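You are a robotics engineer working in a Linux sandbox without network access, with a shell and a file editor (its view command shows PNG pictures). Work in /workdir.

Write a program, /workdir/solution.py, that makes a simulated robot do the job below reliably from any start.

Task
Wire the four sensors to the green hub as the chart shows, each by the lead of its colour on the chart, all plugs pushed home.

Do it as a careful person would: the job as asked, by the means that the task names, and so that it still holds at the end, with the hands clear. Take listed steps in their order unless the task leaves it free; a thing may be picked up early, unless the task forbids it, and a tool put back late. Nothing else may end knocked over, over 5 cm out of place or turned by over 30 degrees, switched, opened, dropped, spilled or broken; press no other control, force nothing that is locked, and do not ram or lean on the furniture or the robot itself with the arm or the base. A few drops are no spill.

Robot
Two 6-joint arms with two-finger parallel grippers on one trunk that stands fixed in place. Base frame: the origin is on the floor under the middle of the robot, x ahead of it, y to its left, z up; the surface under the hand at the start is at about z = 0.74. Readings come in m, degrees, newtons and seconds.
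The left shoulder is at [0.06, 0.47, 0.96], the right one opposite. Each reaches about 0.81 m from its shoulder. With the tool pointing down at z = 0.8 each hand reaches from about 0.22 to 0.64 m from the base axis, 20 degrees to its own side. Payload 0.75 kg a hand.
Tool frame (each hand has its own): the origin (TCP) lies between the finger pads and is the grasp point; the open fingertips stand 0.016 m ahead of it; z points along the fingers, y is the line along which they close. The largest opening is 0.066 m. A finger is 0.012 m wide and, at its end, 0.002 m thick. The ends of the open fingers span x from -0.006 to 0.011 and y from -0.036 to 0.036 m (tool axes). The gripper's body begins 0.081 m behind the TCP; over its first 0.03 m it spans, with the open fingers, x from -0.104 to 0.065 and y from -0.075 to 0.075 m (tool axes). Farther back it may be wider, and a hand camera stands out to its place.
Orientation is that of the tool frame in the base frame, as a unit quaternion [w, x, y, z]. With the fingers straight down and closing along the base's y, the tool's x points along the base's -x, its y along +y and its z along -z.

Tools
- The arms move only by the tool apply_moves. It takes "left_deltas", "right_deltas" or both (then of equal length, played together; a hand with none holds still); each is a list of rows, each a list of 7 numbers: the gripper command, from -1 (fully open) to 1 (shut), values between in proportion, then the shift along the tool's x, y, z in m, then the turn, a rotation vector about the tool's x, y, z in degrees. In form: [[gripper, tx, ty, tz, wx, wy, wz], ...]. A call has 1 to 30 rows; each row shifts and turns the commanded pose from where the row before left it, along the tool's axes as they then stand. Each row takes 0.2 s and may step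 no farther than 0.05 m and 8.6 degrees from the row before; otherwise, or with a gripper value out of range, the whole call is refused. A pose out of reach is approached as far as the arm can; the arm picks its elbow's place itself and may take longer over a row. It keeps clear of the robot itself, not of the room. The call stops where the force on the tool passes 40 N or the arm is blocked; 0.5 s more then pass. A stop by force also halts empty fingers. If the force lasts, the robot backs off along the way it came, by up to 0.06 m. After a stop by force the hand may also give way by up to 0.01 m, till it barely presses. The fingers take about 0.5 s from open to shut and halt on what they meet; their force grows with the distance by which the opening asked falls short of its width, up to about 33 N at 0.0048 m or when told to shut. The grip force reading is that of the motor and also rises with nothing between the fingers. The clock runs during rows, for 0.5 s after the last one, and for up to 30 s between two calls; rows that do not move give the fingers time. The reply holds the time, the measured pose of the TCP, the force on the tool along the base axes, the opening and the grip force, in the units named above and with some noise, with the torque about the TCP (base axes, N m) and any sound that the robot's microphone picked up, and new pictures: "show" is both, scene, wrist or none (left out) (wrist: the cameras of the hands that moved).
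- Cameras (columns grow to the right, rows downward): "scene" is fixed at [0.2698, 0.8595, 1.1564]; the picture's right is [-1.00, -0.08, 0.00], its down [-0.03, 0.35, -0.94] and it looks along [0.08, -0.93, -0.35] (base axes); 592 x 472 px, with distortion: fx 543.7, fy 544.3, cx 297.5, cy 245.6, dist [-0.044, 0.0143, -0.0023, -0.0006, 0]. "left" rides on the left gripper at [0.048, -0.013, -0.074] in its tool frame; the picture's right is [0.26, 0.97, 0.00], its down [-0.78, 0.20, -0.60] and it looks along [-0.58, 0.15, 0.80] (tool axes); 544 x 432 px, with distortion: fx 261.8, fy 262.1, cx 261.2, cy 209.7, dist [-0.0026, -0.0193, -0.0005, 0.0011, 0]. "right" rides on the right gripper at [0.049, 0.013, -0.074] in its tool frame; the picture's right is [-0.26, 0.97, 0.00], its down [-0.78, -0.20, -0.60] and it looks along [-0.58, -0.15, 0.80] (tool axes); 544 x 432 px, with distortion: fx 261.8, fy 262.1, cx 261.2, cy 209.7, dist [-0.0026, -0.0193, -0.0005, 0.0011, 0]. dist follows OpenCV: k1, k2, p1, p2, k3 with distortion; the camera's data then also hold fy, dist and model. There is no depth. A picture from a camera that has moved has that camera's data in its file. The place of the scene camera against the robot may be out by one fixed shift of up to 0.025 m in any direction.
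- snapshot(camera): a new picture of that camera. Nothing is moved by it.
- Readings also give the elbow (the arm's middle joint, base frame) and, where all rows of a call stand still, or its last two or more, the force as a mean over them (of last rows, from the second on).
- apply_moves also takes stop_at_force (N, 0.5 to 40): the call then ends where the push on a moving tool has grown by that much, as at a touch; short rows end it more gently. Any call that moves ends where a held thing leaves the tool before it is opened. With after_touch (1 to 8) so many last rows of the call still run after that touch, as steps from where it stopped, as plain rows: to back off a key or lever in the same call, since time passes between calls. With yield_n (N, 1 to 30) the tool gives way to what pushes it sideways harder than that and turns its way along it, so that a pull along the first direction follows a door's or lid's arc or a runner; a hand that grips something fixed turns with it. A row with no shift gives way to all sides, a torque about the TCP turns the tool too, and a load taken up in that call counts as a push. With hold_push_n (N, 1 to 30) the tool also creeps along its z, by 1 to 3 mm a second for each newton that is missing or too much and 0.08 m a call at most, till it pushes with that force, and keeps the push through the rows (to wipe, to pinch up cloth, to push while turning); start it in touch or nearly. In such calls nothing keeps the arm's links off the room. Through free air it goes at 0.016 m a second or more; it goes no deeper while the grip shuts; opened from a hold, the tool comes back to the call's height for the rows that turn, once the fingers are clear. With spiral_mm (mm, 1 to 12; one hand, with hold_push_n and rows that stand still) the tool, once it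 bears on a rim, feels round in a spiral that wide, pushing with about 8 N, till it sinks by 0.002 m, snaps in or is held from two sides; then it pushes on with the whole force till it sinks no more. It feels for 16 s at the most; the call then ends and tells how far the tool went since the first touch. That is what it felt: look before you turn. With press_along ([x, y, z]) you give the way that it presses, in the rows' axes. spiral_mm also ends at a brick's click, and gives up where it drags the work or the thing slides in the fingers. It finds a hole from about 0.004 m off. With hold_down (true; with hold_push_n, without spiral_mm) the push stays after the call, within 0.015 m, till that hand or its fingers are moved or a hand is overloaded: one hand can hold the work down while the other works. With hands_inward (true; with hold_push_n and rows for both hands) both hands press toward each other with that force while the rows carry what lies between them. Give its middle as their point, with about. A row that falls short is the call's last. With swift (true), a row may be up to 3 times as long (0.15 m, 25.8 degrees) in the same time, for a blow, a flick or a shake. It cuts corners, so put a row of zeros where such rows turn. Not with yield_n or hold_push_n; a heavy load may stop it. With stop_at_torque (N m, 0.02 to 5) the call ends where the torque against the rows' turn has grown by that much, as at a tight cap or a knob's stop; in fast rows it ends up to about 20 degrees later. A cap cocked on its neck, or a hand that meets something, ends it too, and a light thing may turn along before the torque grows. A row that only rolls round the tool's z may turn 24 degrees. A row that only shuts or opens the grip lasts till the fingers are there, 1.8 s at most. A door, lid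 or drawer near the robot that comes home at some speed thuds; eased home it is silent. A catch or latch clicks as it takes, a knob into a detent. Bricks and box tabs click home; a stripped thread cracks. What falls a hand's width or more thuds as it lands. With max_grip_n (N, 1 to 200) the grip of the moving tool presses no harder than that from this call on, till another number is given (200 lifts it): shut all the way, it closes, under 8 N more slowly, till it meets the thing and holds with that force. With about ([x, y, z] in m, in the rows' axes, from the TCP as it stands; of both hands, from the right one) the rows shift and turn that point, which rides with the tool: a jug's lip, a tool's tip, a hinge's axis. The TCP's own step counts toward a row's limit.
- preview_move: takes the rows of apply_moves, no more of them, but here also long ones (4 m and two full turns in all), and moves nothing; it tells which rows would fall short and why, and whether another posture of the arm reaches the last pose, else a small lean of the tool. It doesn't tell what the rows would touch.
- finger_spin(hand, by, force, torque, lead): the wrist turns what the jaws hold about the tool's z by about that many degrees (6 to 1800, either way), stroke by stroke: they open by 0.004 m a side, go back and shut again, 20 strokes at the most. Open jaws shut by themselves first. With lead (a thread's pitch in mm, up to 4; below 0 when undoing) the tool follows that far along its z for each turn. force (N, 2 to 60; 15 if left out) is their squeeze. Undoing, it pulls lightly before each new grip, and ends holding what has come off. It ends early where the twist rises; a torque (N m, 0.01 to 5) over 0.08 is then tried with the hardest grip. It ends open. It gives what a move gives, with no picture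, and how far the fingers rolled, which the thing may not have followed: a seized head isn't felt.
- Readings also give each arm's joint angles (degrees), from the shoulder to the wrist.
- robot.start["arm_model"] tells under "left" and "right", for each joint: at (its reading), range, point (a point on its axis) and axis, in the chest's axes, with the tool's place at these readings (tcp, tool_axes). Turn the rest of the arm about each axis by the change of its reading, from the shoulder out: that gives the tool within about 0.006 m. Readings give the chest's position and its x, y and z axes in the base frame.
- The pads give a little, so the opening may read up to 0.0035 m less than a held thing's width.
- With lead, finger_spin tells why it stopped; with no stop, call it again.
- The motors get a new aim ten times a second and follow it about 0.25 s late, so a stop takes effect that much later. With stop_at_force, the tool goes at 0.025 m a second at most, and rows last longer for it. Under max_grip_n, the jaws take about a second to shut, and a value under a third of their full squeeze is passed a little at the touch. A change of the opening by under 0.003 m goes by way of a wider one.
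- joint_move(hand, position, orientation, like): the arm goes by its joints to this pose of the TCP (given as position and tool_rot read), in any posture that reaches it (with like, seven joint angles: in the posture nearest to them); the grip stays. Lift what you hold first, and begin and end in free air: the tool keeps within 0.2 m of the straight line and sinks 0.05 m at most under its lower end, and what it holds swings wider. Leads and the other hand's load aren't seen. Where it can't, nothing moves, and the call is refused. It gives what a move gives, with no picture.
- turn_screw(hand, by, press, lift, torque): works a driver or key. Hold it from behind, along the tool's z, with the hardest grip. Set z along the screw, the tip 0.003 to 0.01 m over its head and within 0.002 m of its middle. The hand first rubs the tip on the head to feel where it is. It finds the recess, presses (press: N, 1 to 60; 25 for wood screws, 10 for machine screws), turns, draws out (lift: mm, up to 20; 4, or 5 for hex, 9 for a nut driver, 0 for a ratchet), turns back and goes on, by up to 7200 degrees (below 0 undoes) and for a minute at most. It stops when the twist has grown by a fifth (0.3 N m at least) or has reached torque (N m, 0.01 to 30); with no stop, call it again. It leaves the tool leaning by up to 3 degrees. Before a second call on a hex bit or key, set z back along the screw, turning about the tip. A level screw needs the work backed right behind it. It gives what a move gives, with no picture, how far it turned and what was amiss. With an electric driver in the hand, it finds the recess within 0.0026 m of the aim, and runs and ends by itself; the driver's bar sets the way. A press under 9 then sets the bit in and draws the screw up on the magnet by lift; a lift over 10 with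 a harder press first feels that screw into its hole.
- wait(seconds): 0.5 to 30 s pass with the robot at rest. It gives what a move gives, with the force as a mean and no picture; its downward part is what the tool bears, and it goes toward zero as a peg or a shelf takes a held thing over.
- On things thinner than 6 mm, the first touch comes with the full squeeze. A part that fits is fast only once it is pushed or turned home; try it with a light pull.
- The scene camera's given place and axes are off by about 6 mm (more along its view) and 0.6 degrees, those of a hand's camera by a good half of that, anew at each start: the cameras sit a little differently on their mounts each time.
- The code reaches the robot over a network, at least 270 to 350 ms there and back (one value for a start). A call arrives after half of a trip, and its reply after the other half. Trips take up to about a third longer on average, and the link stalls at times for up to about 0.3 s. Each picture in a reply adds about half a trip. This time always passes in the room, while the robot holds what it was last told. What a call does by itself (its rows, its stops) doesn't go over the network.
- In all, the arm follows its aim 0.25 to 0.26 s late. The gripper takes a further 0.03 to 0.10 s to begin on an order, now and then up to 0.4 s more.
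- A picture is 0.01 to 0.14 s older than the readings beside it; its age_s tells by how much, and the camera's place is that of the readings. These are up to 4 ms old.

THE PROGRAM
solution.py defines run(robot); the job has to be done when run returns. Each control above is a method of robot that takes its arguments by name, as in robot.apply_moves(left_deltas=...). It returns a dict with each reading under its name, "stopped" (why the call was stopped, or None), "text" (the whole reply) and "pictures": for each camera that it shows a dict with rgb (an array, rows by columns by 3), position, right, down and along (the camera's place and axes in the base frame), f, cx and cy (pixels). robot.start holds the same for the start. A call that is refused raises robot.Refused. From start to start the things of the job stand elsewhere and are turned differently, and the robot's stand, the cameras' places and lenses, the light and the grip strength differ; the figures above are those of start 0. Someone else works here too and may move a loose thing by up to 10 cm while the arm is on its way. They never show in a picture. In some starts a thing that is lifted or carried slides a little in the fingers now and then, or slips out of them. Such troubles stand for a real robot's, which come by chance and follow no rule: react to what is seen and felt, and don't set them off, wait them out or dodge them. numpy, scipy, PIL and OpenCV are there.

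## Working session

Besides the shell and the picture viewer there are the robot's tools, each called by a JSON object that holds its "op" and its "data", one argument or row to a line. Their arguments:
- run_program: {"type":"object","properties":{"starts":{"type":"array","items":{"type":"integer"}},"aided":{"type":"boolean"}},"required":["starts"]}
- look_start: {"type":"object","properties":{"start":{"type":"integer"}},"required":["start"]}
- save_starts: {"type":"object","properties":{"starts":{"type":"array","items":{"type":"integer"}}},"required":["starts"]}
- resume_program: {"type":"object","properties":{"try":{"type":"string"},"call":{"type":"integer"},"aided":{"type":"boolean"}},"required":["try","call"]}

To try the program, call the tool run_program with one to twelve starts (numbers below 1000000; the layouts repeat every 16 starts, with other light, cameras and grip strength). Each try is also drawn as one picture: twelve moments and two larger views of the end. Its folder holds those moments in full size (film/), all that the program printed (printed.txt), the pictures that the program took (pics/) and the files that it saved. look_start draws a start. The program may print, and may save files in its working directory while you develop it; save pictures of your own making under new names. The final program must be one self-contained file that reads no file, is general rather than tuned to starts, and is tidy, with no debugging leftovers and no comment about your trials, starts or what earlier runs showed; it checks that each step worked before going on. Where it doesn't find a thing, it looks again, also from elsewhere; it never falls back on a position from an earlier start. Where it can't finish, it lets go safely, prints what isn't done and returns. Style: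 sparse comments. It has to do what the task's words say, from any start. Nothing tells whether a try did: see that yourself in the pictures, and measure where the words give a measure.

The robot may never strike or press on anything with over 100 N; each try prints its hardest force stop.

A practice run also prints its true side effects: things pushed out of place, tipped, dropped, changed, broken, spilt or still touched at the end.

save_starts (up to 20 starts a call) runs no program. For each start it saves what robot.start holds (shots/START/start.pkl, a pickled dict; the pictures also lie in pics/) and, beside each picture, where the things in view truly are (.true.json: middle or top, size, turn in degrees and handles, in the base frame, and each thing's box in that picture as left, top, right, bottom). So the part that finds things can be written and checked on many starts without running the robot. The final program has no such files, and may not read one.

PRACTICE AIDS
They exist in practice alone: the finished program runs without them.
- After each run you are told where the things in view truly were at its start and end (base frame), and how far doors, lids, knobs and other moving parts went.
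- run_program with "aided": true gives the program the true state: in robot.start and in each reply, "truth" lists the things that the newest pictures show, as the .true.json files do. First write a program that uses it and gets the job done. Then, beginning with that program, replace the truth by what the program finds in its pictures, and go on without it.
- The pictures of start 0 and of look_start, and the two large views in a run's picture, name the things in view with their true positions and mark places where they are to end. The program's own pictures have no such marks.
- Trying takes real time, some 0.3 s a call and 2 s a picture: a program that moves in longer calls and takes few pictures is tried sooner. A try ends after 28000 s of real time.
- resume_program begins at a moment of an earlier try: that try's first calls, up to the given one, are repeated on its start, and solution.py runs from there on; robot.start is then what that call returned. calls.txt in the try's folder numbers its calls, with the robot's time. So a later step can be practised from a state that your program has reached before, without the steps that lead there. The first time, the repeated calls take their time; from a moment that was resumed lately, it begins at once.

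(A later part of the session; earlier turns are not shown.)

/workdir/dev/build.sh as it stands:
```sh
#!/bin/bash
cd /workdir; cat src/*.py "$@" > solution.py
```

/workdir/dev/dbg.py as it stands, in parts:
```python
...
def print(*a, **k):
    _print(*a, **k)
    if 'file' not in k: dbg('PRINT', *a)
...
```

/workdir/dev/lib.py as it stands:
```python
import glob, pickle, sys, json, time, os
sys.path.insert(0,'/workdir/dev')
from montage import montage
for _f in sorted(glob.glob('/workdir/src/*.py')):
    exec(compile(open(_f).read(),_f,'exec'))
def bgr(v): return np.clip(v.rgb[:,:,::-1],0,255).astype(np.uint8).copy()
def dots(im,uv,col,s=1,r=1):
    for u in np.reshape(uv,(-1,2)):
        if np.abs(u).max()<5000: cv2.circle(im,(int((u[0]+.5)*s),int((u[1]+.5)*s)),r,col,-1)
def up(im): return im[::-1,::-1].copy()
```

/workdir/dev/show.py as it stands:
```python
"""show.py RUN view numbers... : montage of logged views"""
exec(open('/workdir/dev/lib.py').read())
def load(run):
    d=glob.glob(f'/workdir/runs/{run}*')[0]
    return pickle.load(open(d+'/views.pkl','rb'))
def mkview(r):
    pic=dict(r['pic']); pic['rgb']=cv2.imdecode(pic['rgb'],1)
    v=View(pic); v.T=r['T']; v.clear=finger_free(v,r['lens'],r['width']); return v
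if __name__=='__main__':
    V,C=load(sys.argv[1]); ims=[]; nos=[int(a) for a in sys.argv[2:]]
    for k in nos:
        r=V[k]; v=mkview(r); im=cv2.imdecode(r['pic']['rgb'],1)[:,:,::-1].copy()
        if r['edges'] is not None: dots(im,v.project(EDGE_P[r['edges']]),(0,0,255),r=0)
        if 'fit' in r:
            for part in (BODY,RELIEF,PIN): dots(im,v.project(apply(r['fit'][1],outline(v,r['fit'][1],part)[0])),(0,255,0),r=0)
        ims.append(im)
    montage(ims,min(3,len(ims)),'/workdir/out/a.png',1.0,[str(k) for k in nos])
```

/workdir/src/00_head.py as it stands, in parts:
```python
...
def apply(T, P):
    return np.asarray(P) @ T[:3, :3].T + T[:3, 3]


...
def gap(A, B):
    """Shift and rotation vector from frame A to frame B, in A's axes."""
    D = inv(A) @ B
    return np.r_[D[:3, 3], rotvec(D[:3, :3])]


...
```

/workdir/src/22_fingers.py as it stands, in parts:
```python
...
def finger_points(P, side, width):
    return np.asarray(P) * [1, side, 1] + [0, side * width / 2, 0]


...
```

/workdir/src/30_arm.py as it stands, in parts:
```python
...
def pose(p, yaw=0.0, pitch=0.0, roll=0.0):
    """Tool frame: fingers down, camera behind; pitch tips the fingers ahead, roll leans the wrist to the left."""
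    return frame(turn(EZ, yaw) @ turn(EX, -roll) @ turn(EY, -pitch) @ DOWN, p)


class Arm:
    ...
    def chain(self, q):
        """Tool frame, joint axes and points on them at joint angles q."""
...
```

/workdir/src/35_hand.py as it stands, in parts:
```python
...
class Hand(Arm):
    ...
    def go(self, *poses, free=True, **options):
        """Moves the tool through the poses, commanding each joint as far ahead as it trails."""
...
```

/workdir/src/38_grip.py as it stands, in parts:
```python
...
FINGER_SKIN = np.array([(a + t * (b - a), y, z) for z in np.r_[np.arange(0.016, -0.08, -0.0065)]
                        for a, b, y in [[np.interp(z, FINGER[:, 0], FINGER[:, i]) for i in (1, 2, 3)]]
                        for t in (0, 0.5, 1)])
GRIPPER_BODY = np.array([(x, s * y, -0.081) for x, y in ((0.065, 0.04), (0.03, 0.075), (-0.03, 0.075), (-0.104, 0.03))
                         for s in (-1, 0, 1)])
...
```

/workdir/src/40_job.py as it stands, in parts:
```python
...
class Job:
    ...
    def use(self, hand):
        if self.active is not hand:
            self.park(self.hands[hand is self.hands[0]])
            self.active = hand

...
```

View /workdir/out/a.png

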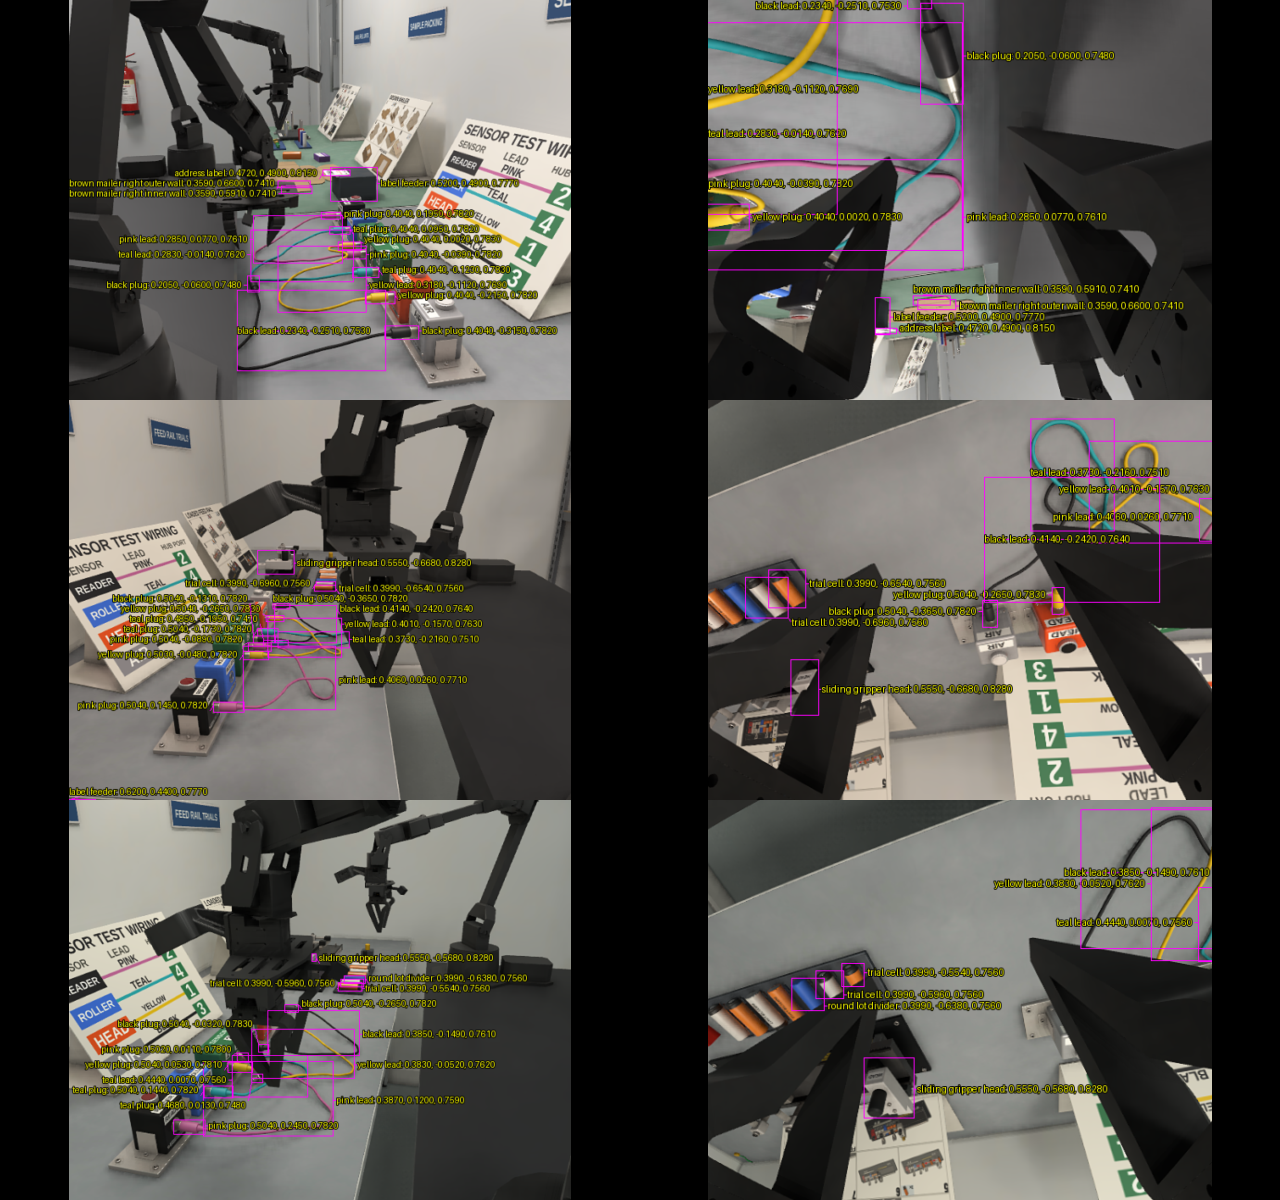

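```bash
cd /workdir; awk '$1=="[144",$1=="[176"' runs/010_start15/dbg.txt | grep -v "press" | cut -c1-6,13-150; grep -n "view" runs/010_start3/dbg.txt | awk '$1~/\[(106|107|108|11[0-9]|12[0-9])$/' | cut -c1-70; awk '$1=="[" && $2>=67 && $2<=78' runs/010_start11/dbg.txt | cut -c1-6,13-150
```

```text
[144     go [-75.  63.  90.] [ 0. 18. -0.] err [-1.5 -1.3 -1.7] [-0.2  0.2 -0.2] F [-1.6  1.6 -8.6] w 49.8
[144     view 49 left edges 94 corr [-0.  -0.1 -0.3]
[144     INSPECT 0.063 -0.7
[144        plugs y -162,18 h-65 t1.1; p -213,60 h-101 t1.1
[144  PLAN ('right', 'yellow', '[-161.8   18.     7.2] h-65 el0', 'pitch', 10, 'roll', -10, 'along', 0, 'open', 0.028, 'y', -0.155, 'direct')
[144   pick
[146     go [-210.4  385.5  240.2] [ 1.2 -0.  -0. ] err [1.  0.3 5.9] [ 1.2 -1.4  0.1] F [12.5 -6.1  1.5] w 49.8
[147     go [-162.8   15.2   84.2] [-65.2  10.  -10. ] err [ 0.2 -1.4 -1.8] [-0.5 -0.5  0.1] F [-10.  -22.9   0.9] w 40.0
[147     view 50 right edges 58 corr [ 0.1 -0.4 -0.1]
[147        plugs y* -162,9 h-61 t1.5; p -213,60 h-101 t1.1; b* -216,-8 h86 t1.4
[148     go [-156.8    0.3   43.2] [-60.9  10.    0. ] err [-0.7  2.2  0.4] [ 0.2  0.5 -0.3] F [-13.9 -23.5   2.1] w 27.8
[148     view 51 right edges 36 corr [-0.1  0.   0. ]
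[148        plugs y* -162,10 h-60 t1.6
[149     go [-156.8    1.3   30.2] [-60.4  10.    0. ] err [ 1.4 -0.1  0.5] [-0.3 -0.2  0.2] F [2.5 3.9 4. ] w 27.8
[150     go [-156.8    1.3   18.2] [-60.4  10.    0. ] err [-1.7 -0.1 -0.4] [ 0.4  0.3 -0.2] F [0.7 0.2 4.8] w 27.9
[152     go [-156.8    1.3   68.2] [-60.4  10.    0. ] err [-0.1  0.6 -1. ] [-0.2  0.1 -0.6] F [ 3.   5.3 -6.6] w 14.4
[152     view 52 right edges False corr [-0.1  0.   0. ]
[152        held [10.9 -0.5  9.2] pitch 5.9 tip [-145.3  -20.8   16.5] h-60.3 el4.1
[152   insert
[153     go [ -68.4 -156.2   52.9] [  0.5   5.9 -10. ] err [-3.6  4.2  2.7] [-0.8  0.3  0.3] F [1. 4. 4.] w 14.4
[153     view 53 right edges 79 corr [0.2 0.4 0.1]
[153        held [11.  -0.4  9. ] pitch 4.7 tip [ -47.4 -150.     3.9] h-0.5 el0.7
[154     go [ -57.  -156.2   52.5] [  0.8   4.8 -10. ] err [-1.9  0.7 -0.1] [-0.  -0.3 -0.3] F [-14.1  -5.8   1.9] w 14.4
[155     go [ -48.  -156.2   52.5] [  0.8   4.8 -10. ] err [-1.3  2.4 -0.5] [-0.1  0.5  0. ] F [-15.   -7.1   1.5] w 14.4
[155     view 54 right edges 88 corr [0.2 0.3 0.4]
[155        held [10.7 -0.4  9.2] pitch 4.6 tip [ -24.9 -152.5   -0.3] h0.0 el-0.4
[155   push
[158     view 55 right edges 80 corr [0.  0.4 0.2]
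[158        held [10.6 -0.4  9.4] pitch 4.5 tip [ -15.7 -153.3   -0.3] h0.4 el-0.2
[162     view 56 right edges 66 corr [-0.   0.3  0.2]
[162        held [10.6 -0.5  9.5] pitch 4.1 tip [  -5.3 -153.1    0. ] h0.9 el0.2
[164     go [ -68.4 -156.2   52.9] [  0.8   4.2 -10. ] err [ 3.  -1.5  1.6] [-0.  -0.7  0. ] F [14.6 13.9 -6.4] w 14.4
[164     view 57 right edges 71 corr [0.3 0.3 0.3]
[164        held [11.2 -0.3  8.8] pitch 9.9 tip [ -41.4 -156.3   -0.4] h0.1 el-5.2
[165     go [ -57.8 -156.3   53.2] [  1.4  10.1 -10. ] err [ 0.2 -0.8  0.9] [0.2 0.2 0.2] F [13.5 13.5 -6.7] w 14.4
[166     go [ -48.8 -156.3   53.2] [  1.4  10.1 -10. ] err [-1.2  0.2 -1.4] [ 0.1  0.4 -0.2] F [-13.9  -6.1   2.2] w 14.4
[166     view 58 right edges 87 corr [-0.   0.2  0.1]
[166        held [10.6 -0.7  9.9] pitch -0.2 tip [ -25.2 -155.5    3.4] h-0.7 el9.5
[166  PRINT the yellow plug has slid too far in the fingers
[166   recover
[166   lay
[167     go [ -99.3 -155.4   32.9] [-0.1 -0.2 -0.3] err [3.5 3.  2.8] [-0.5 -1.2  0.4] F [4.1 6.9 3.9] w 14.4
[168     go [ -99.3 -155.4   17.9] [-0.1 -0.2 -0.3] err [2.  2.6 3.3] [-0.8 -0.4 -0.4] F [ 7.5 11.2  5.4] w 14.4
[168   let_go
[170     go [ -97.9 -157.1   47.9] [ 0.2 -0.5 -0.6] err [ 2.4 -1.6  0.5] [-0.3  0.2 -0.1] F [ 7.6  7.7 -7.6] w 30.6
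[171     go [ -95.5 -158.7   90. ] [ 0.3 -0.8 -0.9] err [ 0.9 -4.  -5.3] [0.5 0.7 0.3] F [  4.7   6.4 -12.8] w 51.4
[171     view 59 right edges 113 corr [-0.   0.3  0. ]
[171        plugs y* -96,-163 h-29 t1.8; p -213,60 h-101 t1.1; b -216,-8 h86 t1.4
[171  PLAN ('right', 'yellow', '[ -96.3 -162.6    7.2] h-29 el-0', 'pitch', 18, 'roll', 0, 'along', 0, 'open', 0.028, 'y', -0.155, 'direct')
[171   pick
[172     go [ -95.7 -163.    83.9] [-29.2  18.    0. ] err [-3.1  3.7  0.5] [-0.3 -0.1 -1.2] F [-4.2 -1.9 -2.3] w 41.6
[172     view 60 right edges 46 corr [0.1 0.2 0.1]
[172        plugs y* -96,-163 h-29 t1.8; p -213,60 h-101 t1.1; b -216,-8 h86 t1.4
[173     !! pop None
[173     go [ -95.8 -163.2   43.9] [-29.3  18.    0. ] err [ 2.9 -8.2 -0.2] [ 0.9 -0.2  1.2] F [0.4 2.3 4.8] w 28.1
[173     view 61 right edges 34 corr [-0.5  0.6  0.1]
[173        plugs y* -97,-162 h-29 t1.9
[174     go [ -96.6 -162.5   30.9] [-29.1  18.    0. ] err [ 2.2 -1.9  0.7] [0.2 0.1 0.8] F [-9.3 -9.8  4.9] w 28.1
[175     go [ -96.6 -162.5   18.9] [-29.1  18.    0. ] err [ 0.4 -2.2  0.3] [0.2 0.  0.1] F [1.3 0.7 5.1] w 28.1
[177     go [ -96.6 -162.5   68.9] [-29.1  18.    0. ] err [-1.4  0.5  2.7] [-0.2  0.3 -0.3] F [-1.1 -1.8 -8.2] w 14.0
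[177     view 62 right edges 44 corr [ 0.2 -0.  -0. ]
[177        held [ 5.1 -0.3 11.6] pitch 13.4 tip [ -68.5 -178.9   19.3] h-28.7 el4.4
[177   insert
[178     go [ -76.1 -154.7   55.1] [-0.  13.4 -0. ] err [ 0.9 -1.8 -0.2] [ 0.1 -0.1  0.3] F [1.9 3.2 4.4] w 14.0
[178     view 63 right edges 42 corr [ 0.1 -0.2  0. ]
[178        held [ 5.6 -0.4 11.9] pitch 14.2 tip [ -43.7 -157.3   -1. ] h-0.8 el-0.7
[179     go [ -64.8 -154.6   55.6] [ 0.5 14.2 -0. ] err [-1.1  0.6 -0.6] [ 0.2  0.1 -0.6] F [-11.9 -10.4   1. ] w 14.0
[180     go [ -55.8 -154.6   55.6] [ 0.5 14.2 -0. ] err [-1.5  0.5 -1.6] [0.2 0.3 0.1] F [-12.6 -10.7   2.6] w 14.0
[180     view 64 right edges 51 corr [-0.1 -0.1  0. ]
[180        held [ 5.2 -0.4 11.7] pitch 15.7 tip [ -25.4 -154.4   -1.9] h-0.3 el-1.7
[180   push
[183     view 65 right edges 45 corr [ 0.1 -0.3  0.2]
[183        held [ 4.1 -1.  13.4] pitch 7.7 tip [ -16.2 -156.3    3.1] h0.2 el7.8
[187     view 66 right edges 33 corr [ 0.1 -0.2  0. ]
[187        held [ 4.1 -0.9 13.6] pitch 10.3 tip [  -3.4 -154.1   -1.2] h0.6 el5.5
[192     !! snap None
[193   let_go
[195     go [ -25.8 -157.3   83.8] [ 1.  15.8 -0.5] err [0.2 0.8 1.2] [-0.2  0.2 -0. ] F [13.6 11.6 -5.5] w 23.9
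[196     go [ -75. -155.   90.] [ 0. 18. -0.] err [ 0.6 -0.6  2.3] [-0.3 -0.2  0.2] F [11.2 10.1 -4.8] w 50.3
[196     view 67 right edges 103 corr [ 0.2 -0.1  0.2]
[196     INSPECT -0.155 0.1
[196        plugs p -213,60 h-101 t1.1; b -216,-8 h86 t1.4
[196  PLAN ('right', 'black', '[-215.6   -8.3    7.1] h86 el0', 'pitch', 26, 'roll', 0, 'along', 0, 'open', 0.028, 'y', -0.021, 'direct')
[196   pick
[197     go [-215.7   -9.4   84.3] [86. 26. -0.] err [-0.3 -0.9 -2.6] [ 0.   0.4 -0.2] F [ -7.5 -13.    0.9] w 40.1
[197     view 68 right edges False corr [0.2 0.  0.2]
[197        plugs b -216,-8 h86 t0.9
[197  PRINT the black plug is no longer where it was seen
[197   recover
[198     go [-216.9   -9.8   90. ] [86.3 25.5  0.1] err [0.5 0.6 2.3] [ 0.   0.  -0.2] F [-1.7 -3.  -7.8] w 50.0
[198     view 69 right edges False corr [0.2 0.  0.2]
[198        plugs 
[198  PLAN None
[198   survey
[199     go [-150.   -66.1  180. ] [ 0. 25. -0.] err [-1.3 -0.7 -4. ] [ 0.   0.4 -0. ] F [ -7.1 -12.6  -2.1] w 66.2
[199     view 70 right edges 276 corr [-0.   0.3  0. ]
[199        plugs 
[200     go [ -90.  -106.2  100. ] [  0.  22. -20.] err [1.6 0.3 0.5] [-0.3 -0.  -0.1] F [2.4 4.3 4.2] w 66.2
[200     view 71 right edges 233 corr [ 0.2 -0.2 -0.1]
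[200        plugs 
[201     go [-140.   -66.2  110. ] [-25.   5.  -0.] err [-0.3 -0.2  0.3] [-0.1 -0.3  0.6] F [-10.9 -16.3  -0.5] w 66.2
[201     view 72 right edges 147 corr [ 0.1  0.1 -0.1]
[201        plugs b* -173,-74 h75 t1.4
[202     go [-130.  -166.2  110. ] [70. 15. -0.] err [0.4 1.5 4.9] [-0.2 -0.3 -0.7] F [ 9.   9.1 -5.2] w 66.2
[202     view 73 right edges 142 corr [-0.3 -0.  -0.2]
[202        plugs p* -215,-76 h-99 t1.4; b -173,-74 h75 t1.4
[203     go [-160.  -326.2  140. ] [85. -0. -0.] err [ 0.9 -1.4  1.9] [ 0.6 -0.3 -0.1] F [ 9.4  4.2 -3.8] w 66.2
[203     view 74 right edges 41 corr [-0.1  0.2 -0. ]
[203        plugs p -215,-76 h-99 t1.4; b -173,-74 h75 t1.4
[203  PLAN ('left', 'pink', '[-214.8  -75.8    7.3] h-99 el0', 'pitch', 26, 'roll', 0, 'along', 0, 'open', 0.028, 'y', 0.021, 'direct')
[203   pick
[206     go [-224.2 -372.6  240.6] [-1.7 -0.  -0. ] err [-0.5  0.2  1.8] [-0.6 -0.1  0.6] F [-0.1 -0.3 -9.1] w 66.2
[207     go [-214.6  -74.7   84.3] [-98.9  26.   -0. ] err [2.  1.8 1.4] [-0.4  0.2  0.1] F [-10.1  20.2   2.8] w 39.8
[207     view 75 left edges False corr [-0.  -0.1 -0.3]
[207        plugs p* -215,-77 h-100 t1.8; b* -173,-73 h75 t1.3
[208     go [-215.9  -80.4   44.3] [-99.6  26.   -0. ] err [ 1.  -0.2 -0.4] [-0.2 -0.4 -0. ] F [-8.2 19.4  5. ] w 27.6
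[208     view 76 left edges False corr [-0.1  0.  -0.3]
[208        plugs p* -215,-77 h-100 t1.9
[209     go [-216.   -80.    31.3] [-99.9  26.   -0. ] err [ 1.4 -0.9  1.1] [-0.3  0.  -0.1] F [-5.6 14.5  4.7] w 27.6
[210     go [-216.   -80.    19.3] [-99.9  26.   -0. ] err [-0.5  0.3 -0. ] [-0.1 -0.   0.3] F [ 3.1 -2.2  7.1] w 27.7
[212     go [-216.   -80.    69.3] [-99.9  26.   -0. ] err [-0.5  1.8 -5.9] [ 0.3  0.7 -0.3] F [-1.3  3.5 -8.8] w 14.1
[212     view 77 left edges False corr [-0.  -0.  -0.3]
[212        held [8.5 0.4 9.2] pitch 24.0 tip [-221.9 -108.6    9.7] h-99.5 el1.4
[212   insert
[213     go [-74.3  22.7  54.4] [-0.2 24.1 10. ] err [-1.1 -0.4  2.1] [0.2 0.1 0.1] F [ 0.9 -2.3  4.8] w 14.1
[213     view 78 left edges 60 corr [ 0.   0.4 -0.1]
[213        held [9.  0.4 8.6] pitch 25.7 tip [-45.5  20.3   1.8] h-1.0 el-1.5
[214     go [-62.9  22.7  54.3] [ 0.1 25.6 10. ] err [ 0.1 -0.  -0.1] [-0.   0.2 -0.1] F [-11.6  17.7   3.8] w 14.1
[215     go [-53.9  22.7  54.3] [ 0.1 25.6 10. ] err [-1.8 -0.4  0. ] [ 0.1  0.2 -0.1] F [-12.9  17.4   3.1] w 14.1
[215     view 79 left edges 46 corr [-0.1  0.1 -0.1]
[215        held [8.5 0.5 8.9] pitch 26.7 tip [-25.4  20.4  -0.4] h-0.3 el-1.2
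[215   push
[218     view 80 left edges 56 corr [ 0.1  0.1 -0. ]
[218        held [8.8 0.4 8.7] pitch 25.6 tip [-15.1  20.6   0.9] h-0.2 el0.9
[222     view 81 left edges 62 corr [0.2 0.1 0. ]
[222        held [8.9 0.3 8.6] pitch 25.6 tip [-4.  20.5 -0.9] h-0.5 el0.9
[227     !! snap None
[228   let_go
[230     go [-29.   30.2  80.2] [-0.2 27.1  9.8] err [ 1.   0.9 -2.2] [-0.2 -0.2  0.1] F [ 14.4 -18.   -6.4] w 24.2
[231     go [-75.  21.  90.] [ 0. 18. -0.] err [ 1.8  0.8 -1.5] [ 0.2 -0.2  0. ] F [-14.7  21.7   0.7] w 50.1
[231     view 82 left edges 129 corr [-0.  -0.2  0.1]
[231     INSPECT 0.021 -0.3
[231        plugs b -173,-73 h75 t1.3
[231  PLAN ('right', 'black', '[-172.6  -73.4    7.2] h75 el0', 'pitch', 26, 'roll', 0, 'along', 0.004, 'open', 0.028, 'y', -0.021, 'direct')
[231   pick
[233     go [-210.5  385.6  240.1] [ 1.2 -0.  -0. ] err [ 2.  -2.   7.5] [ 1.  -0.9  0.5] F [12.2 -5.6  1.6] w 50.1
[234     go [-171.9  -70.5   84.3] [75.3 26.  -0. ] err [-4.  -0.3 -7.7] [-0.1  0.9 -0.1] F [ -6.4 -10.2   3.4] w 40.0
[234     view 83 right edges 78 corr [-0.3 -0.8  0.2]
[234        plugs b* -171,-72 h75 t1.6
[235     go [-170.9  -73.5   44.3] [74.5 26.  -0. ] err [-0.  -0.2 -0.9] [-0.4  0.2 -0. ] F [1.5 1.1 5.2] w 27.9
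[235     view 84 right edges 32 corr [ 0.   0.1 -0.1]
[235        plugs b* -171,-72 h74 t1.6
[236     go [-170.8  -72.6   31.3] [74.4 26.  -0. ] err [-0.3 -0.1  0.1] [-0.2  0.2  0. ] F [3.4 3.1 5.3] w 27.9
[237     go [-170.8  -72.6   19.3] [74.4 26.  -0. ] err [-0.6 -0.2 -0.9] [0.  0.1 0.2] F [0.9 0.  6.8] w 27.9
[239     go [-170.8  -72.6   69.3] [74.4 26.  -0. ] err [-0.7  2.3  2.6] [ 0.  -0.5  0. ] F [ 0.8  0.9 -7.7] w 13.7
[239     view 85 right edges 52 corr [0.1 0.  0.1]
[239        held [ 2.7 -0.9 14. ] pitch 20.4 tip [-161.7  -33.3   19.6] h74.7 el6.0
[239   insert
[240     go [-80.6 -24.5  56.4] [ -0.2  20.3 -18. ] err [-1.1 -5.4 -7.3] [0.9 0.5 0.2] F [-7.  -9.3  4.5] w 13.7
[240     view 86 right edges 53 corr [0.7 0.1 0.2]
[240        held [ 2.8 -0.8 13.9] pitch 22.7 tip [-45.  -26.5  -8.3] h0.6 el-2.6
[241     go [-70.  -24.5  56.2] [ -0.5  22.6 -18. ] err [2.7 3.2 4.3] [-0.3 -0.5  0.1] F [ -7.8 -10.3   3.8] w 13.7
[242     go [-61.  -24.5  56.2] [ -0.5  22.6 -18. ] err [-0.3  0.5 -0.1] [-0.1 -0.2 -0. ] F [-11.2 -14.1   3.5] w 13.7
[242     view 87 right edges 56 corr [ 0.5 -0.1  0.1]
[242        held [ 2.9 -0.7 13.8] pitch 23.0 tip [-24.7 -20.8   0.2] h0.2 el-0.1
[242   push
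[245     view 88 right edges 56 corr [ 0.4 -0.3  0.1]
[245        held [ 2.9 -0.7 13.8] pitch 22.9 tip [-15.9 -21.    0.6] h0.3 el0.2
[249     view 89 right edges 38 corr [ 0.  -0.1  0.1]
[249        held [ 2.8 -0.6 13.9] pitch 23.3 tip [ -3.4 -20.9   0.9] h0.6 el-0.1
[257     !! snap None
[258   let_go
[260     go [-32.4 -34.6  83. ] [  0.4  23.3 -18.4] err [ 0.4 -0.3  1.2] [-0.2  0.   0.2] F [13.3 15.4 -6.7] w 24.0
[261     go [-75. -21.  90.] [ 0. 18. -0.] err [-0.5  0.7 -0. ] [-0.4 -0.  -0.7] F [-12.6 -19.6  -0.4] w 49.7
[261     view 90 right edges 156 corr [ 0.  -0.2  0.1]
[261     INSPECT -0.021 -0.3
[261        plugs 
[262     go [ -75. -255.   90.] [ 0. 18. -0.] err [2.3 2.7 6. ] [-0.7 -0.5  1.1] F [11.7  9.2 -4.2] w 49.7
[262     view 91 right edges 68 corr [-0.   0.5  0.2]
[262     INSPECT -0.255 -0.7
[262        plugs 
[263     go [ -75. -155.   90.] [ 0. 18. -0.] err [ 0.4 -3.  -4.4] [ 0.9  0.5 -0.4] F [-10.4 -11.    0.8] w 49.7
[263     view 92 right edges 78 corr [ 0.2 -0.1 -0. ]
[263     INSPECT -0.155 0.6
[263        plugs 
[264     go [-75. -63.  90.] [ 0. 18. -0.] err [-3.1  0.2 -3.3] [-0.2  0.3  0.3] F [-12.2 -16.    0.8] w 49.7
[264     view 93 right edges 113 corr [ 0.1 -0.1  0.2]
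[264     INSPECT -0.063 None
[264        plugs 
[265     go [-75. -38.  90.] [ 0. 18. -0.] err [0.2 0.1 1.8] [-0.1  0.  -0.3] F [-11.9 -18.5   0.7] w 49.7
[265     view 94 right edges 126 corr [-0.  -0.2  0.2]
[265     INSPECT -0.063 None
[265        plugs 
[266     go [-75. -88.  90.] [ 0. 18. -0.] err [1.5 0.4 3. ] [ 0.1 -0.8 -0.4] F [12.7 15.7 -3.6] w 49.7
[266     view 95 right edges 120 corr [-0.   0.3  0.4]
[266     INSPECT -0.063 None
[266        plugs 
[266  PRINT the teal plug is not in its socket
[266   recover
[267     go [-73.4 -87.1  93.5] [ 0.2 18.9  0.1] err [-1.  -0.5 -2.8] [-0.1  0.7  0.1] F [-12.  -13.4   0.1] w 49.7
[267     view 96 right edges 113 corr [-0.  -0.   0.2]
[267        plugs t* -69,22 h69 t1.8
[267  PLAN ('left', 'teal', '[-69.3  21.6   7. ] h69 el-1', 'pitch', 10, 'roll', 26, 'along', 0, 'open', 0.02, 'y', -0.063, 'relay')
[267   pick
[269     go [-224.5 -372.7  240.8] [-1.7 -0.  -0. ] err [0.4 1.1 7.7] [-1.1 -1.4 -0.3] F [10.4  5.8  1.7] w 49.7
[270     go [-74.1  25.5  84.7] [68.5 10.  26. ] err [ 0.2 -1.4  0.5] [ 0.3 -0.1 -0.1] F [-12.1  19.6   1.5] w 40.0
[270     view 97 left edges 135 corr [ 0.1 -0.1  0. ]
[270        plugs t* -70,21 h69 t1.7
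[271     go [-74.8  24.8  44.7] [68.6 10.  26. ] err [3.5 0.5 3.6] [ 0.5 -0.2 -0.4] F [ 2.7 -3.1  6.5] w 27.9
[271     view 98 left edges 78 corr [0.2 0.3 0.2]
[271        plugs t* -70,21 h69 t1.6
[272     go [-75.   25.1  31.7] [68.9 10.  26. ] err [ 3.5 -3.   8.1] [ 0.9  0.2 -0.1] F [-8.9 19.5  9.4] w 19.0
[273     go [-75.   25.1  19.7] [68.9 10.  26. ] err [ 3.8 -6.3 17.7] [ 1.8  1.1 -0.5] F [  3.6 -11.5  18.8] w 19.5
[274  PRINT the fingers did not close on the teal plug alone
[274   recover
[274   let_go
[276     go [-88.3  24.1  48.7] [69.   9.8 26.3] err [-3.6  1.6 -8. ] [-1.   0.3 -0.1] F [ 11.6 -19.2  -7.3] w 29.8
[277     go [-91.8  25.7  90. ] [69.2  9.4 25.4] err [-6.   0.9 -8.4] [-1.3 -0.2  0.3] F [-0.5  2.6 -7.8] w 49.9
[277     view 99 left edges 143 corr [ 0.  -0.2 -0.4]
[277        plugs t* -57,18 h56 t1.5
[277  PLAN None
[277   survey
[278     go [-150.    78.3  180. ] [ 0. 25. -0.] err [2.7 0.2 3.4] [ 0.4 -0.6 -0.1] F [  9.2 -17.3  -0.9] w 65.8
[278     view 100 left edges 244 corr [-0.3  0.6 -0.2]
[278        plugs t* -57,18 h56 t1.5
[279     go [-90.  118.3 100. ] [ 0. 22. 20.] err [-1.1 -1.  -0.5] [-0.3  0.3 -0.2] F [ 0.7 -2.6  5.2] w 65.8
[279     view 101 left edges 185 corr [-0.1  0.1  0.2]
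[279        plugs t* -57,16 h56 t1.5
[280     go [-140.    78.2  110. ] [25.  5. -0.] err [ 0.6  0.3 -1.2] [ 0.   0.2 -0.2] F [-10.8  17.4  -1.5] w 65.8
[280     view 102 left edges 135 corr [-0.3 -0.3  0.4]
[280        plugs t -57,16 h56 t1.5
[281     go [-130.   178.2  110. ] [-70.  15.  -0.] err [0.1 0.5 2.9] [ 0.  -0.3  0.4] F [ 10.3 -10.9  -5.4] w 65.8
[281     view 103 left edges 96 corr [-0.  -0.2 -0. ]
[281        plugs t -57,16 h56 t1.5
[282     go [-160.   338.1  140. ] [-85.  -0.  -0.] err [0.5 2.1 2.8] [-0.5 -0.1  0.4] F [ 5.5 -2.7 -4.8] w 65.8
[282     view 104 left edges 43 corr [ 0.1 -0.1  0.1]
[282        plugs t -57,16 h56 t1.5
[282  PLAN ('right', 'teal', '[-57.1  16.4   7.3] h56 el-0', 'pitch', 26, 'roll', 18, 'along', 0, 'open', 0.028, 'y', -0.063, 'relay')
[282   pick
[285     go [-210.4  385.5  240.2] [ 1.2 -0.  -0. ] err [ 1.  -3.1  2.1] [ 0.7 -0.2 -0.7] F [ 0.  -1.8 -9.8] w 65.8
[286     go [-61.8  17.   85.7] [56.4 26.  18. ] err [-0.4 -1.9 -1.5] [ 0.1  0.2 -0. ] F [-12.3 -16.4   3.1] w 39.8
[286     view 105 right edges 181 corr [ 0.4 -1.1  0.6]
[286        plugs t* -57,18 h57 t1.6
[286  PRINT the teal plug cannot be gripped where it lies now
[286   recover
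[287     go [-62.2  14.9  90. ] [56.4 25.7 18.3] err [-1.2 -0.3 -2.8] [ 0.3  0.6 -0. ] F [-11.2 -15.8   1. ] w 50.0
[287     view 106 right edges 218 corr [ 0.2 -0.7  0.5]
[287        plugs t* -57,18 h57 t1.5
[287  PLAN None
[287   survey
[288     go [-150.   -66.5  180. ] [ 0. 25. -0.] err [-0.8 -1.7  3.4] [-0.2 -0.4  0. ] F [ 2.6  2.3 -5. ] w 65.9
[288     view 107 right edges 288 corr [-0.3  0.   0.4]
[288        plugs t* -57,18 h57 t1.5
[289     go [ -90.  -106.5  100. ] [  0.  22. -20.] err [ 3.3  0.3 -1.8] [-0.2  0.  -0. ] F [1.7 3.7 5.3] w 65.9
[289     view 108 right edges 211 corr [ 0.   0.1 -0. ]
[289        plugs t* -56,19 h56 t1.6
[290     go [-140.   -66.5  110. ] [-25.   5.  -0.] err [-1.4  0.5 -1.4] [ 0.1 -0.1  0.5] F [-10.3 -16.4   0.6] w 65.9
[290     view 109 right edges 147 corr [-0.2  0.3  0. ]
[290        plugs t* -57,18 h56 t1.4
[291     go [-130.  -166.4  110. ] [70. 15. -0.] err [0.5 1.3 4.3] [ 0.3 -0.4 -0.5] F [ 9.1  7.9 -5.8] w 65.9
[291     view 110 right edges 117 corr [ 0.  -0.   0.1]
[291        plugs t* -57,18 h56 t1.4
[292     go [-160.  -326.3  140. ] [85. -0. -0.] err [ 1.2 -0.9  1.7] [ 0.2 -0.4 -0.4] F [10.9  6.7 -3.5] w 65.9
[292     view 111 right edges 39 corr [0.  0.3 0. ]
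[292        plugs t -57,18 h56 t1.4
[292  PLAN None
[292   survey
[295     go [-224.2 -372.5  240.7] [-1.8 -0.  -0. ] err [ 0.4 -3.   3.1] [-0.2 -0.3  0.5] F [ 0.2  1.6 -8.7] w 65.9
[296     go [-150.    78.1  180. ] [ 0. 25. -0.] err [-2.4 -2.9 -5.4] [-0.3 -0.  -0.1] F [-7.  15.7 -1.2] w 65.8
[296     view 112 left edges 209 corr [-0.5  0.4  0.2]
[296        plugs t* -57,18 h56 t1.4
[297     go [-90.  118.1 100. ] [ 0. 22. 20.] err [-1.  -0.9  1.4] [ 0.4  0.1 -0. ] F [ 1.9 -3.5  5.3] w 65.8
[297     view 113 left edges 192 corr [0.  0.1 0.2]
[297        plugs t* -57,16 h57 t1.5
[298     go [-140.    78.1  110. ] [25.  5. -0.] err [ 0.8  0.9 -1.7] [-0.4 -0.5 -1.1] F [-9.4 13.9  1.1] w 65.8
[298     view 114 left edges 126 corr [-0.3 -0.3  0.3]
[298        plugs t -57,16 h57 t1.5
[299     go [-130.  178.  110.] [-70.  15.  -0.] err [0.1 0.3 3.9] [-0.1 -0.3  0.6] F [ 7.4 -7.4 -6.3] w 65.8
[299     view 115 left edges 97 corr [-0.1 -0.1  0.1]
[299        plugs t -57,16 h57 t1.5
[300     go [-160.  338.  140.] [-85.  -0.  -0.] err [3.4 0.7 3. ] [-0.9 -0.2  0.6] F [11.5 -6.7 -4.6] w 65.8
[300     view 116 left edges 45 corr [ 0.1 -0.2  0. ]
[300        plugs t -57,16 h57 t1.5
[300  PLAN None
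[303     go [-210.   385.4  240.5] [ 1.2 -0.  -0. ] err [-0.6 -2.   1.9] [ 0.7  0.2 -0.3] F [ 1.1 -0.5 -8.4] w 65.8
[304     go [-224.2 -372.5  240.7] [-1.8 -0.  -0. ] err [ 0.3 -1.8 -0.8] [0.  0.1 0.5] F [ 1.5 -0.6  6.6] w 65.9
[304  END
211:[107  285s]    view 40 left edges 64 corr [ 0.3 -0.3 -0.1]
215:[108  300s]    view 41 left edges 55 corr [-0.2 -0.  -0.1]
219:[110  305s]    view 42 left edges 69 corr [-0.1 -0.4  0. ]
225:[113  311s]    view 43 left edges 67 corr [ 0.1 -0.4 -0. ]
231:[117  317s]    view 44 left edges 48 corr [-0.  -0.5  0. ]
235:[119  324s]    view 45 left edges 55 corr [-0.1  0.2 -0.3]
239:[121  330s]    view 46 left edges 57 corr [-0.1 -0.   0.1]
245:[124  337s]    view 47 left edges 69 corr [ 0.1 -0.5  0.1]
251:[128  344s]    view 48 left edges 50 corr [ 0.4 -0.4  0. ]
[ 67     go [-75. -21.  90.] [ 0. 18. -0.] err [-1.  -1.   1.8] [ 0.2 -0.3 -0.1] F [12.5 12.3 -4. ] w 49.7
[ 67     view 27 right edges 160 corr [ 0.3 -0.  -0.2]
[ 67     INSPECT -0.021 -1.4
[ 67        plugs y -43,126 h-86 t1.8; y -83,129 h-85 t1.8; p -179,57 h-111 t1.8; p -224,74 h-116 t1.4; t -119,-137 h80 t1.8; t* -71,-146 h80 t1
[ 67  PLAN ('right', 'teal', '[-118.5 -136.7    7.4] h80 el-0', 'pitch', 18, 'roll', 0, 'along', 0, 'open', 0.028, 'y', -0.063, 'direct')
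[ 67   pick
[ 68     go [-118.4 -136.    83.9] [79.6 18.  -0. ] err [2.2 1.1 3.6] [ 0.3 -0.7  0.3] F [ 9.3  6.2 -6.9] w 39.5
[ 68     view 28 right edges 123 corr [-0.2  0.   0.2]
[ 68        plugs y -43,126 h-86 t1.8; y -83,129 h-85 t1.8; p -179,57 h-111 t1.8; p -224,74 h-116 t1.4; t* -71,-145 h80 t1.8; t* -128,-134 h79 t
[ 69     go [-126.1 -125.6   43.9] [79. 18. -0.] err [-0.7 -0.3 -3.3] [-0.1  0.  -0.1] F [1.2 0.3 4.9] w 28.0
[ 69     view 29 right edges 34 corr [ 0.1  0.2 -0. ]
[ 69        plugs t* -71,-145 h80 t1.7; t* -128,-134 h78 t1.4
[ 70     go [-125.9 -125.3   30.9] [78.3 18.  -0. ] err [-0.5 -0.  -1.6] [ 0.1  0.2 -0.3] F [-0.1 -1.3  5.6] w 28.0
[ 71     go [-125.9 -125.3   18.9] [78.3 18.  -0. ] err [2.1 0.7 1.8] [0.2 0.1 0.1] F [-6.8 -2.3  5.1] w 28.0
[ 73     go [-125.9 -125.3   68.9] [78.3 18.  -0. ] err [1.8 0.3 3.3] [0.2 0.2 0.1] F [-0.5 -0.8 -8.8] w 14.0
[ 73     view 30 right edges 32 corr [-0.  0.  0.]
[ 73        held [14.4 -0.2  9.8] pitch 12.0 tip [-119.6 -101.4   19.2] h78.5 el5.9
[ 73   insert
[ 73  PRINT the teal plug cannot reach its socket as it is held
[ 73   recover
[ 73   lay
[ 74     go [-122.2 -112.4   35.6] [78.2 12.  -0. ] err [-1.9  0.3 -2.2] [-0.3 -0.1  0.1] F [ 1.4 -0.1  5.1] w 14.0
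[ 75     go [-122.2 -112.4   20.6] [78.2 12.  -0. ] err [ 2.8 -0.4  1.4] [ 0.4 -0.2  0.2] F [-7.8 -3.8  5. ] w 14.0
[ 75   let_go
[ 77     go [-120.9 -119.    51.3] [78.  12.2  0.3] err [ 2.2 -0.9  2.5] [ 0.3  0.1 -0. ] F [ 8.8  6.8 -7.1] w 30.0
[ 78     go [-118.7 -119.8   90. ] [77.9 12.1  0.6] err [ 3.8 -0.6  4.4] [ 0.7 -0.  -0.3] F [ 2.6  2.3 -7.5] w 49.9
[ 78     view 31 right edges 156 corr [-0.3  0.1  0. ]
[ 78        plugs y -43,126 h-86 t1.8; y -83,129 h-85 t1.8; p -179,57 h-111 t1.8; p -224,74 h-116 t1.4; t* -72,-144 h77 t1.8; t* -120,-125 h76 t
[ 78  PLAN ('right', 'teal', '[ -72.2 -144.2    7.1] h77 el-0', 'pitch', 10, 'roll', 0, 'along', 0, 'open', 0.028, 'y', -0.063, 'direct')
[ 78   pick
```

```bash
cd /workdir; python3 dev/show.py 010_start15 50 53 58 59 60 61 && cp out/a.png out/b.png; python3 dev/show.py 010_start3 43 44 46; python3 -c "
import cv2,numpy as np
a=cv2.imread('out/a.png');b=cv2.imread('out/b.png');cv2.imwrite('out/a.png',np.vstack([b,a]))"
```

```text
(no output)
```

View /workdir/out/a.png

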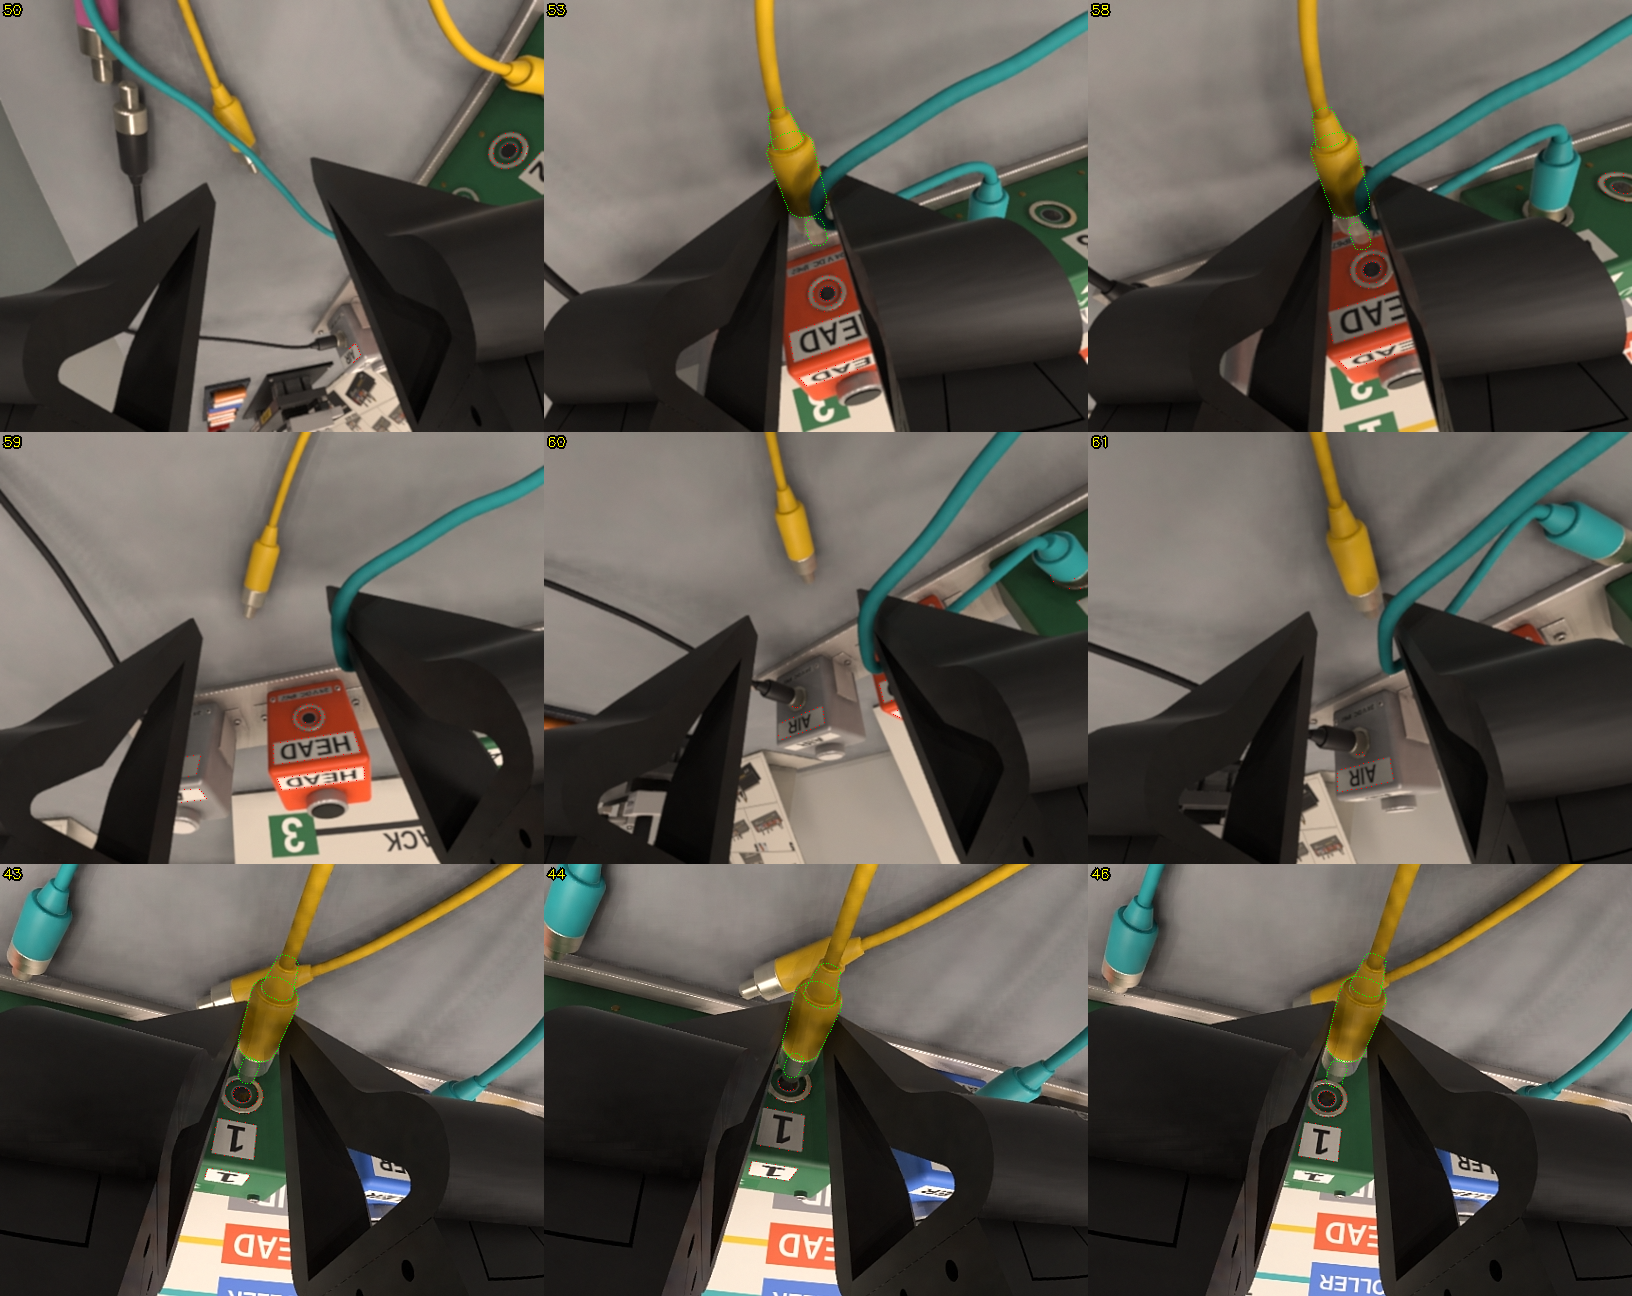

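```bash
cd /workdir && grep -E "plugs" runs/010_start11/dbg.txt | tail -22 | cut -c13-100 | uniq | head -8; cat > /tmp/main.py <<'EOF'

np.set_printoptions(precision=3, suppress=True, linewidth=170)
def run(robot):
    j = Job(robot); h = j.hands[1]; j.use(h)
    B = h.base
    for y, z, yaw, pitch, roll in ((-.05,.76,90,18,0),(-.05,.76,90,0,0),(-.05,.82,90,18,0),(-.05,.88,90,18,0),(-.05,.76,90,18,-10),(-.05,.76,90,18,-18),(-.05,.76,90,10,-26),(-.05,.76,0,0,0),(-.05,.76,0,18,0),(-.05,.76,45,18,0),(-.05,.76,135,18,0),(-.2,.76,90,18,0),(-.05,.76,170,10,0)):
        h.go(B @ pose([0.33, y, 0.88], yaw, pitch, roll), hold=0)
        A = h.chain(h.cmd)[0]; U = pose([0.33, y, z], yaw, pitch, roll); W = pose([0.1, y, z], yaw, pitch, roll)
        row = lambda A, U: [-1.0, *map(float, gap(A, U)[:3]), *map(float, np.degrees(gap(A, U)[3:]))]
        lo, hi = 0.1, 0.33
        for k in range(6):
            m = (lo + hi) / 2; W = pose([m, y, z], yaw, pitch, roll)
            t = robot.preview_move(right_deltas=[row(A, U), row(U, W)])['text']
            if 'short' in t and 'body' in t or 'meet' in t: lo = m; why = t
            else: hi = m
        W = pose([hi, y, z], yaw, pitch, roll)
        P = apply(W, np.vstack([finger_points(FINGER_SKIN, s, 0.066) for s in (-1, 1)] + [GRIPPER_BODY])); k = P[:,0].argmin()
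        print((y, z, yaw, pitch, roll), round(hi, 3), P[k])
    print(why[:300]); print(t[:200])
EOF
dev/build.sh /tmp/main.py
```

```text
      plugs y* -34,93 h-45 t1.9
      plugs t* -42,-84 h-3 t1.8
      plugs t -42,-84 h-3 t1.8
      plugs t* -42,-84 h-3 t1.8
      plugs t -42,-84 h-3 t1.8
      plugs t* -42,-84 h-3 t1.8
      plugs t -42,-84 h-3 t1.8
```

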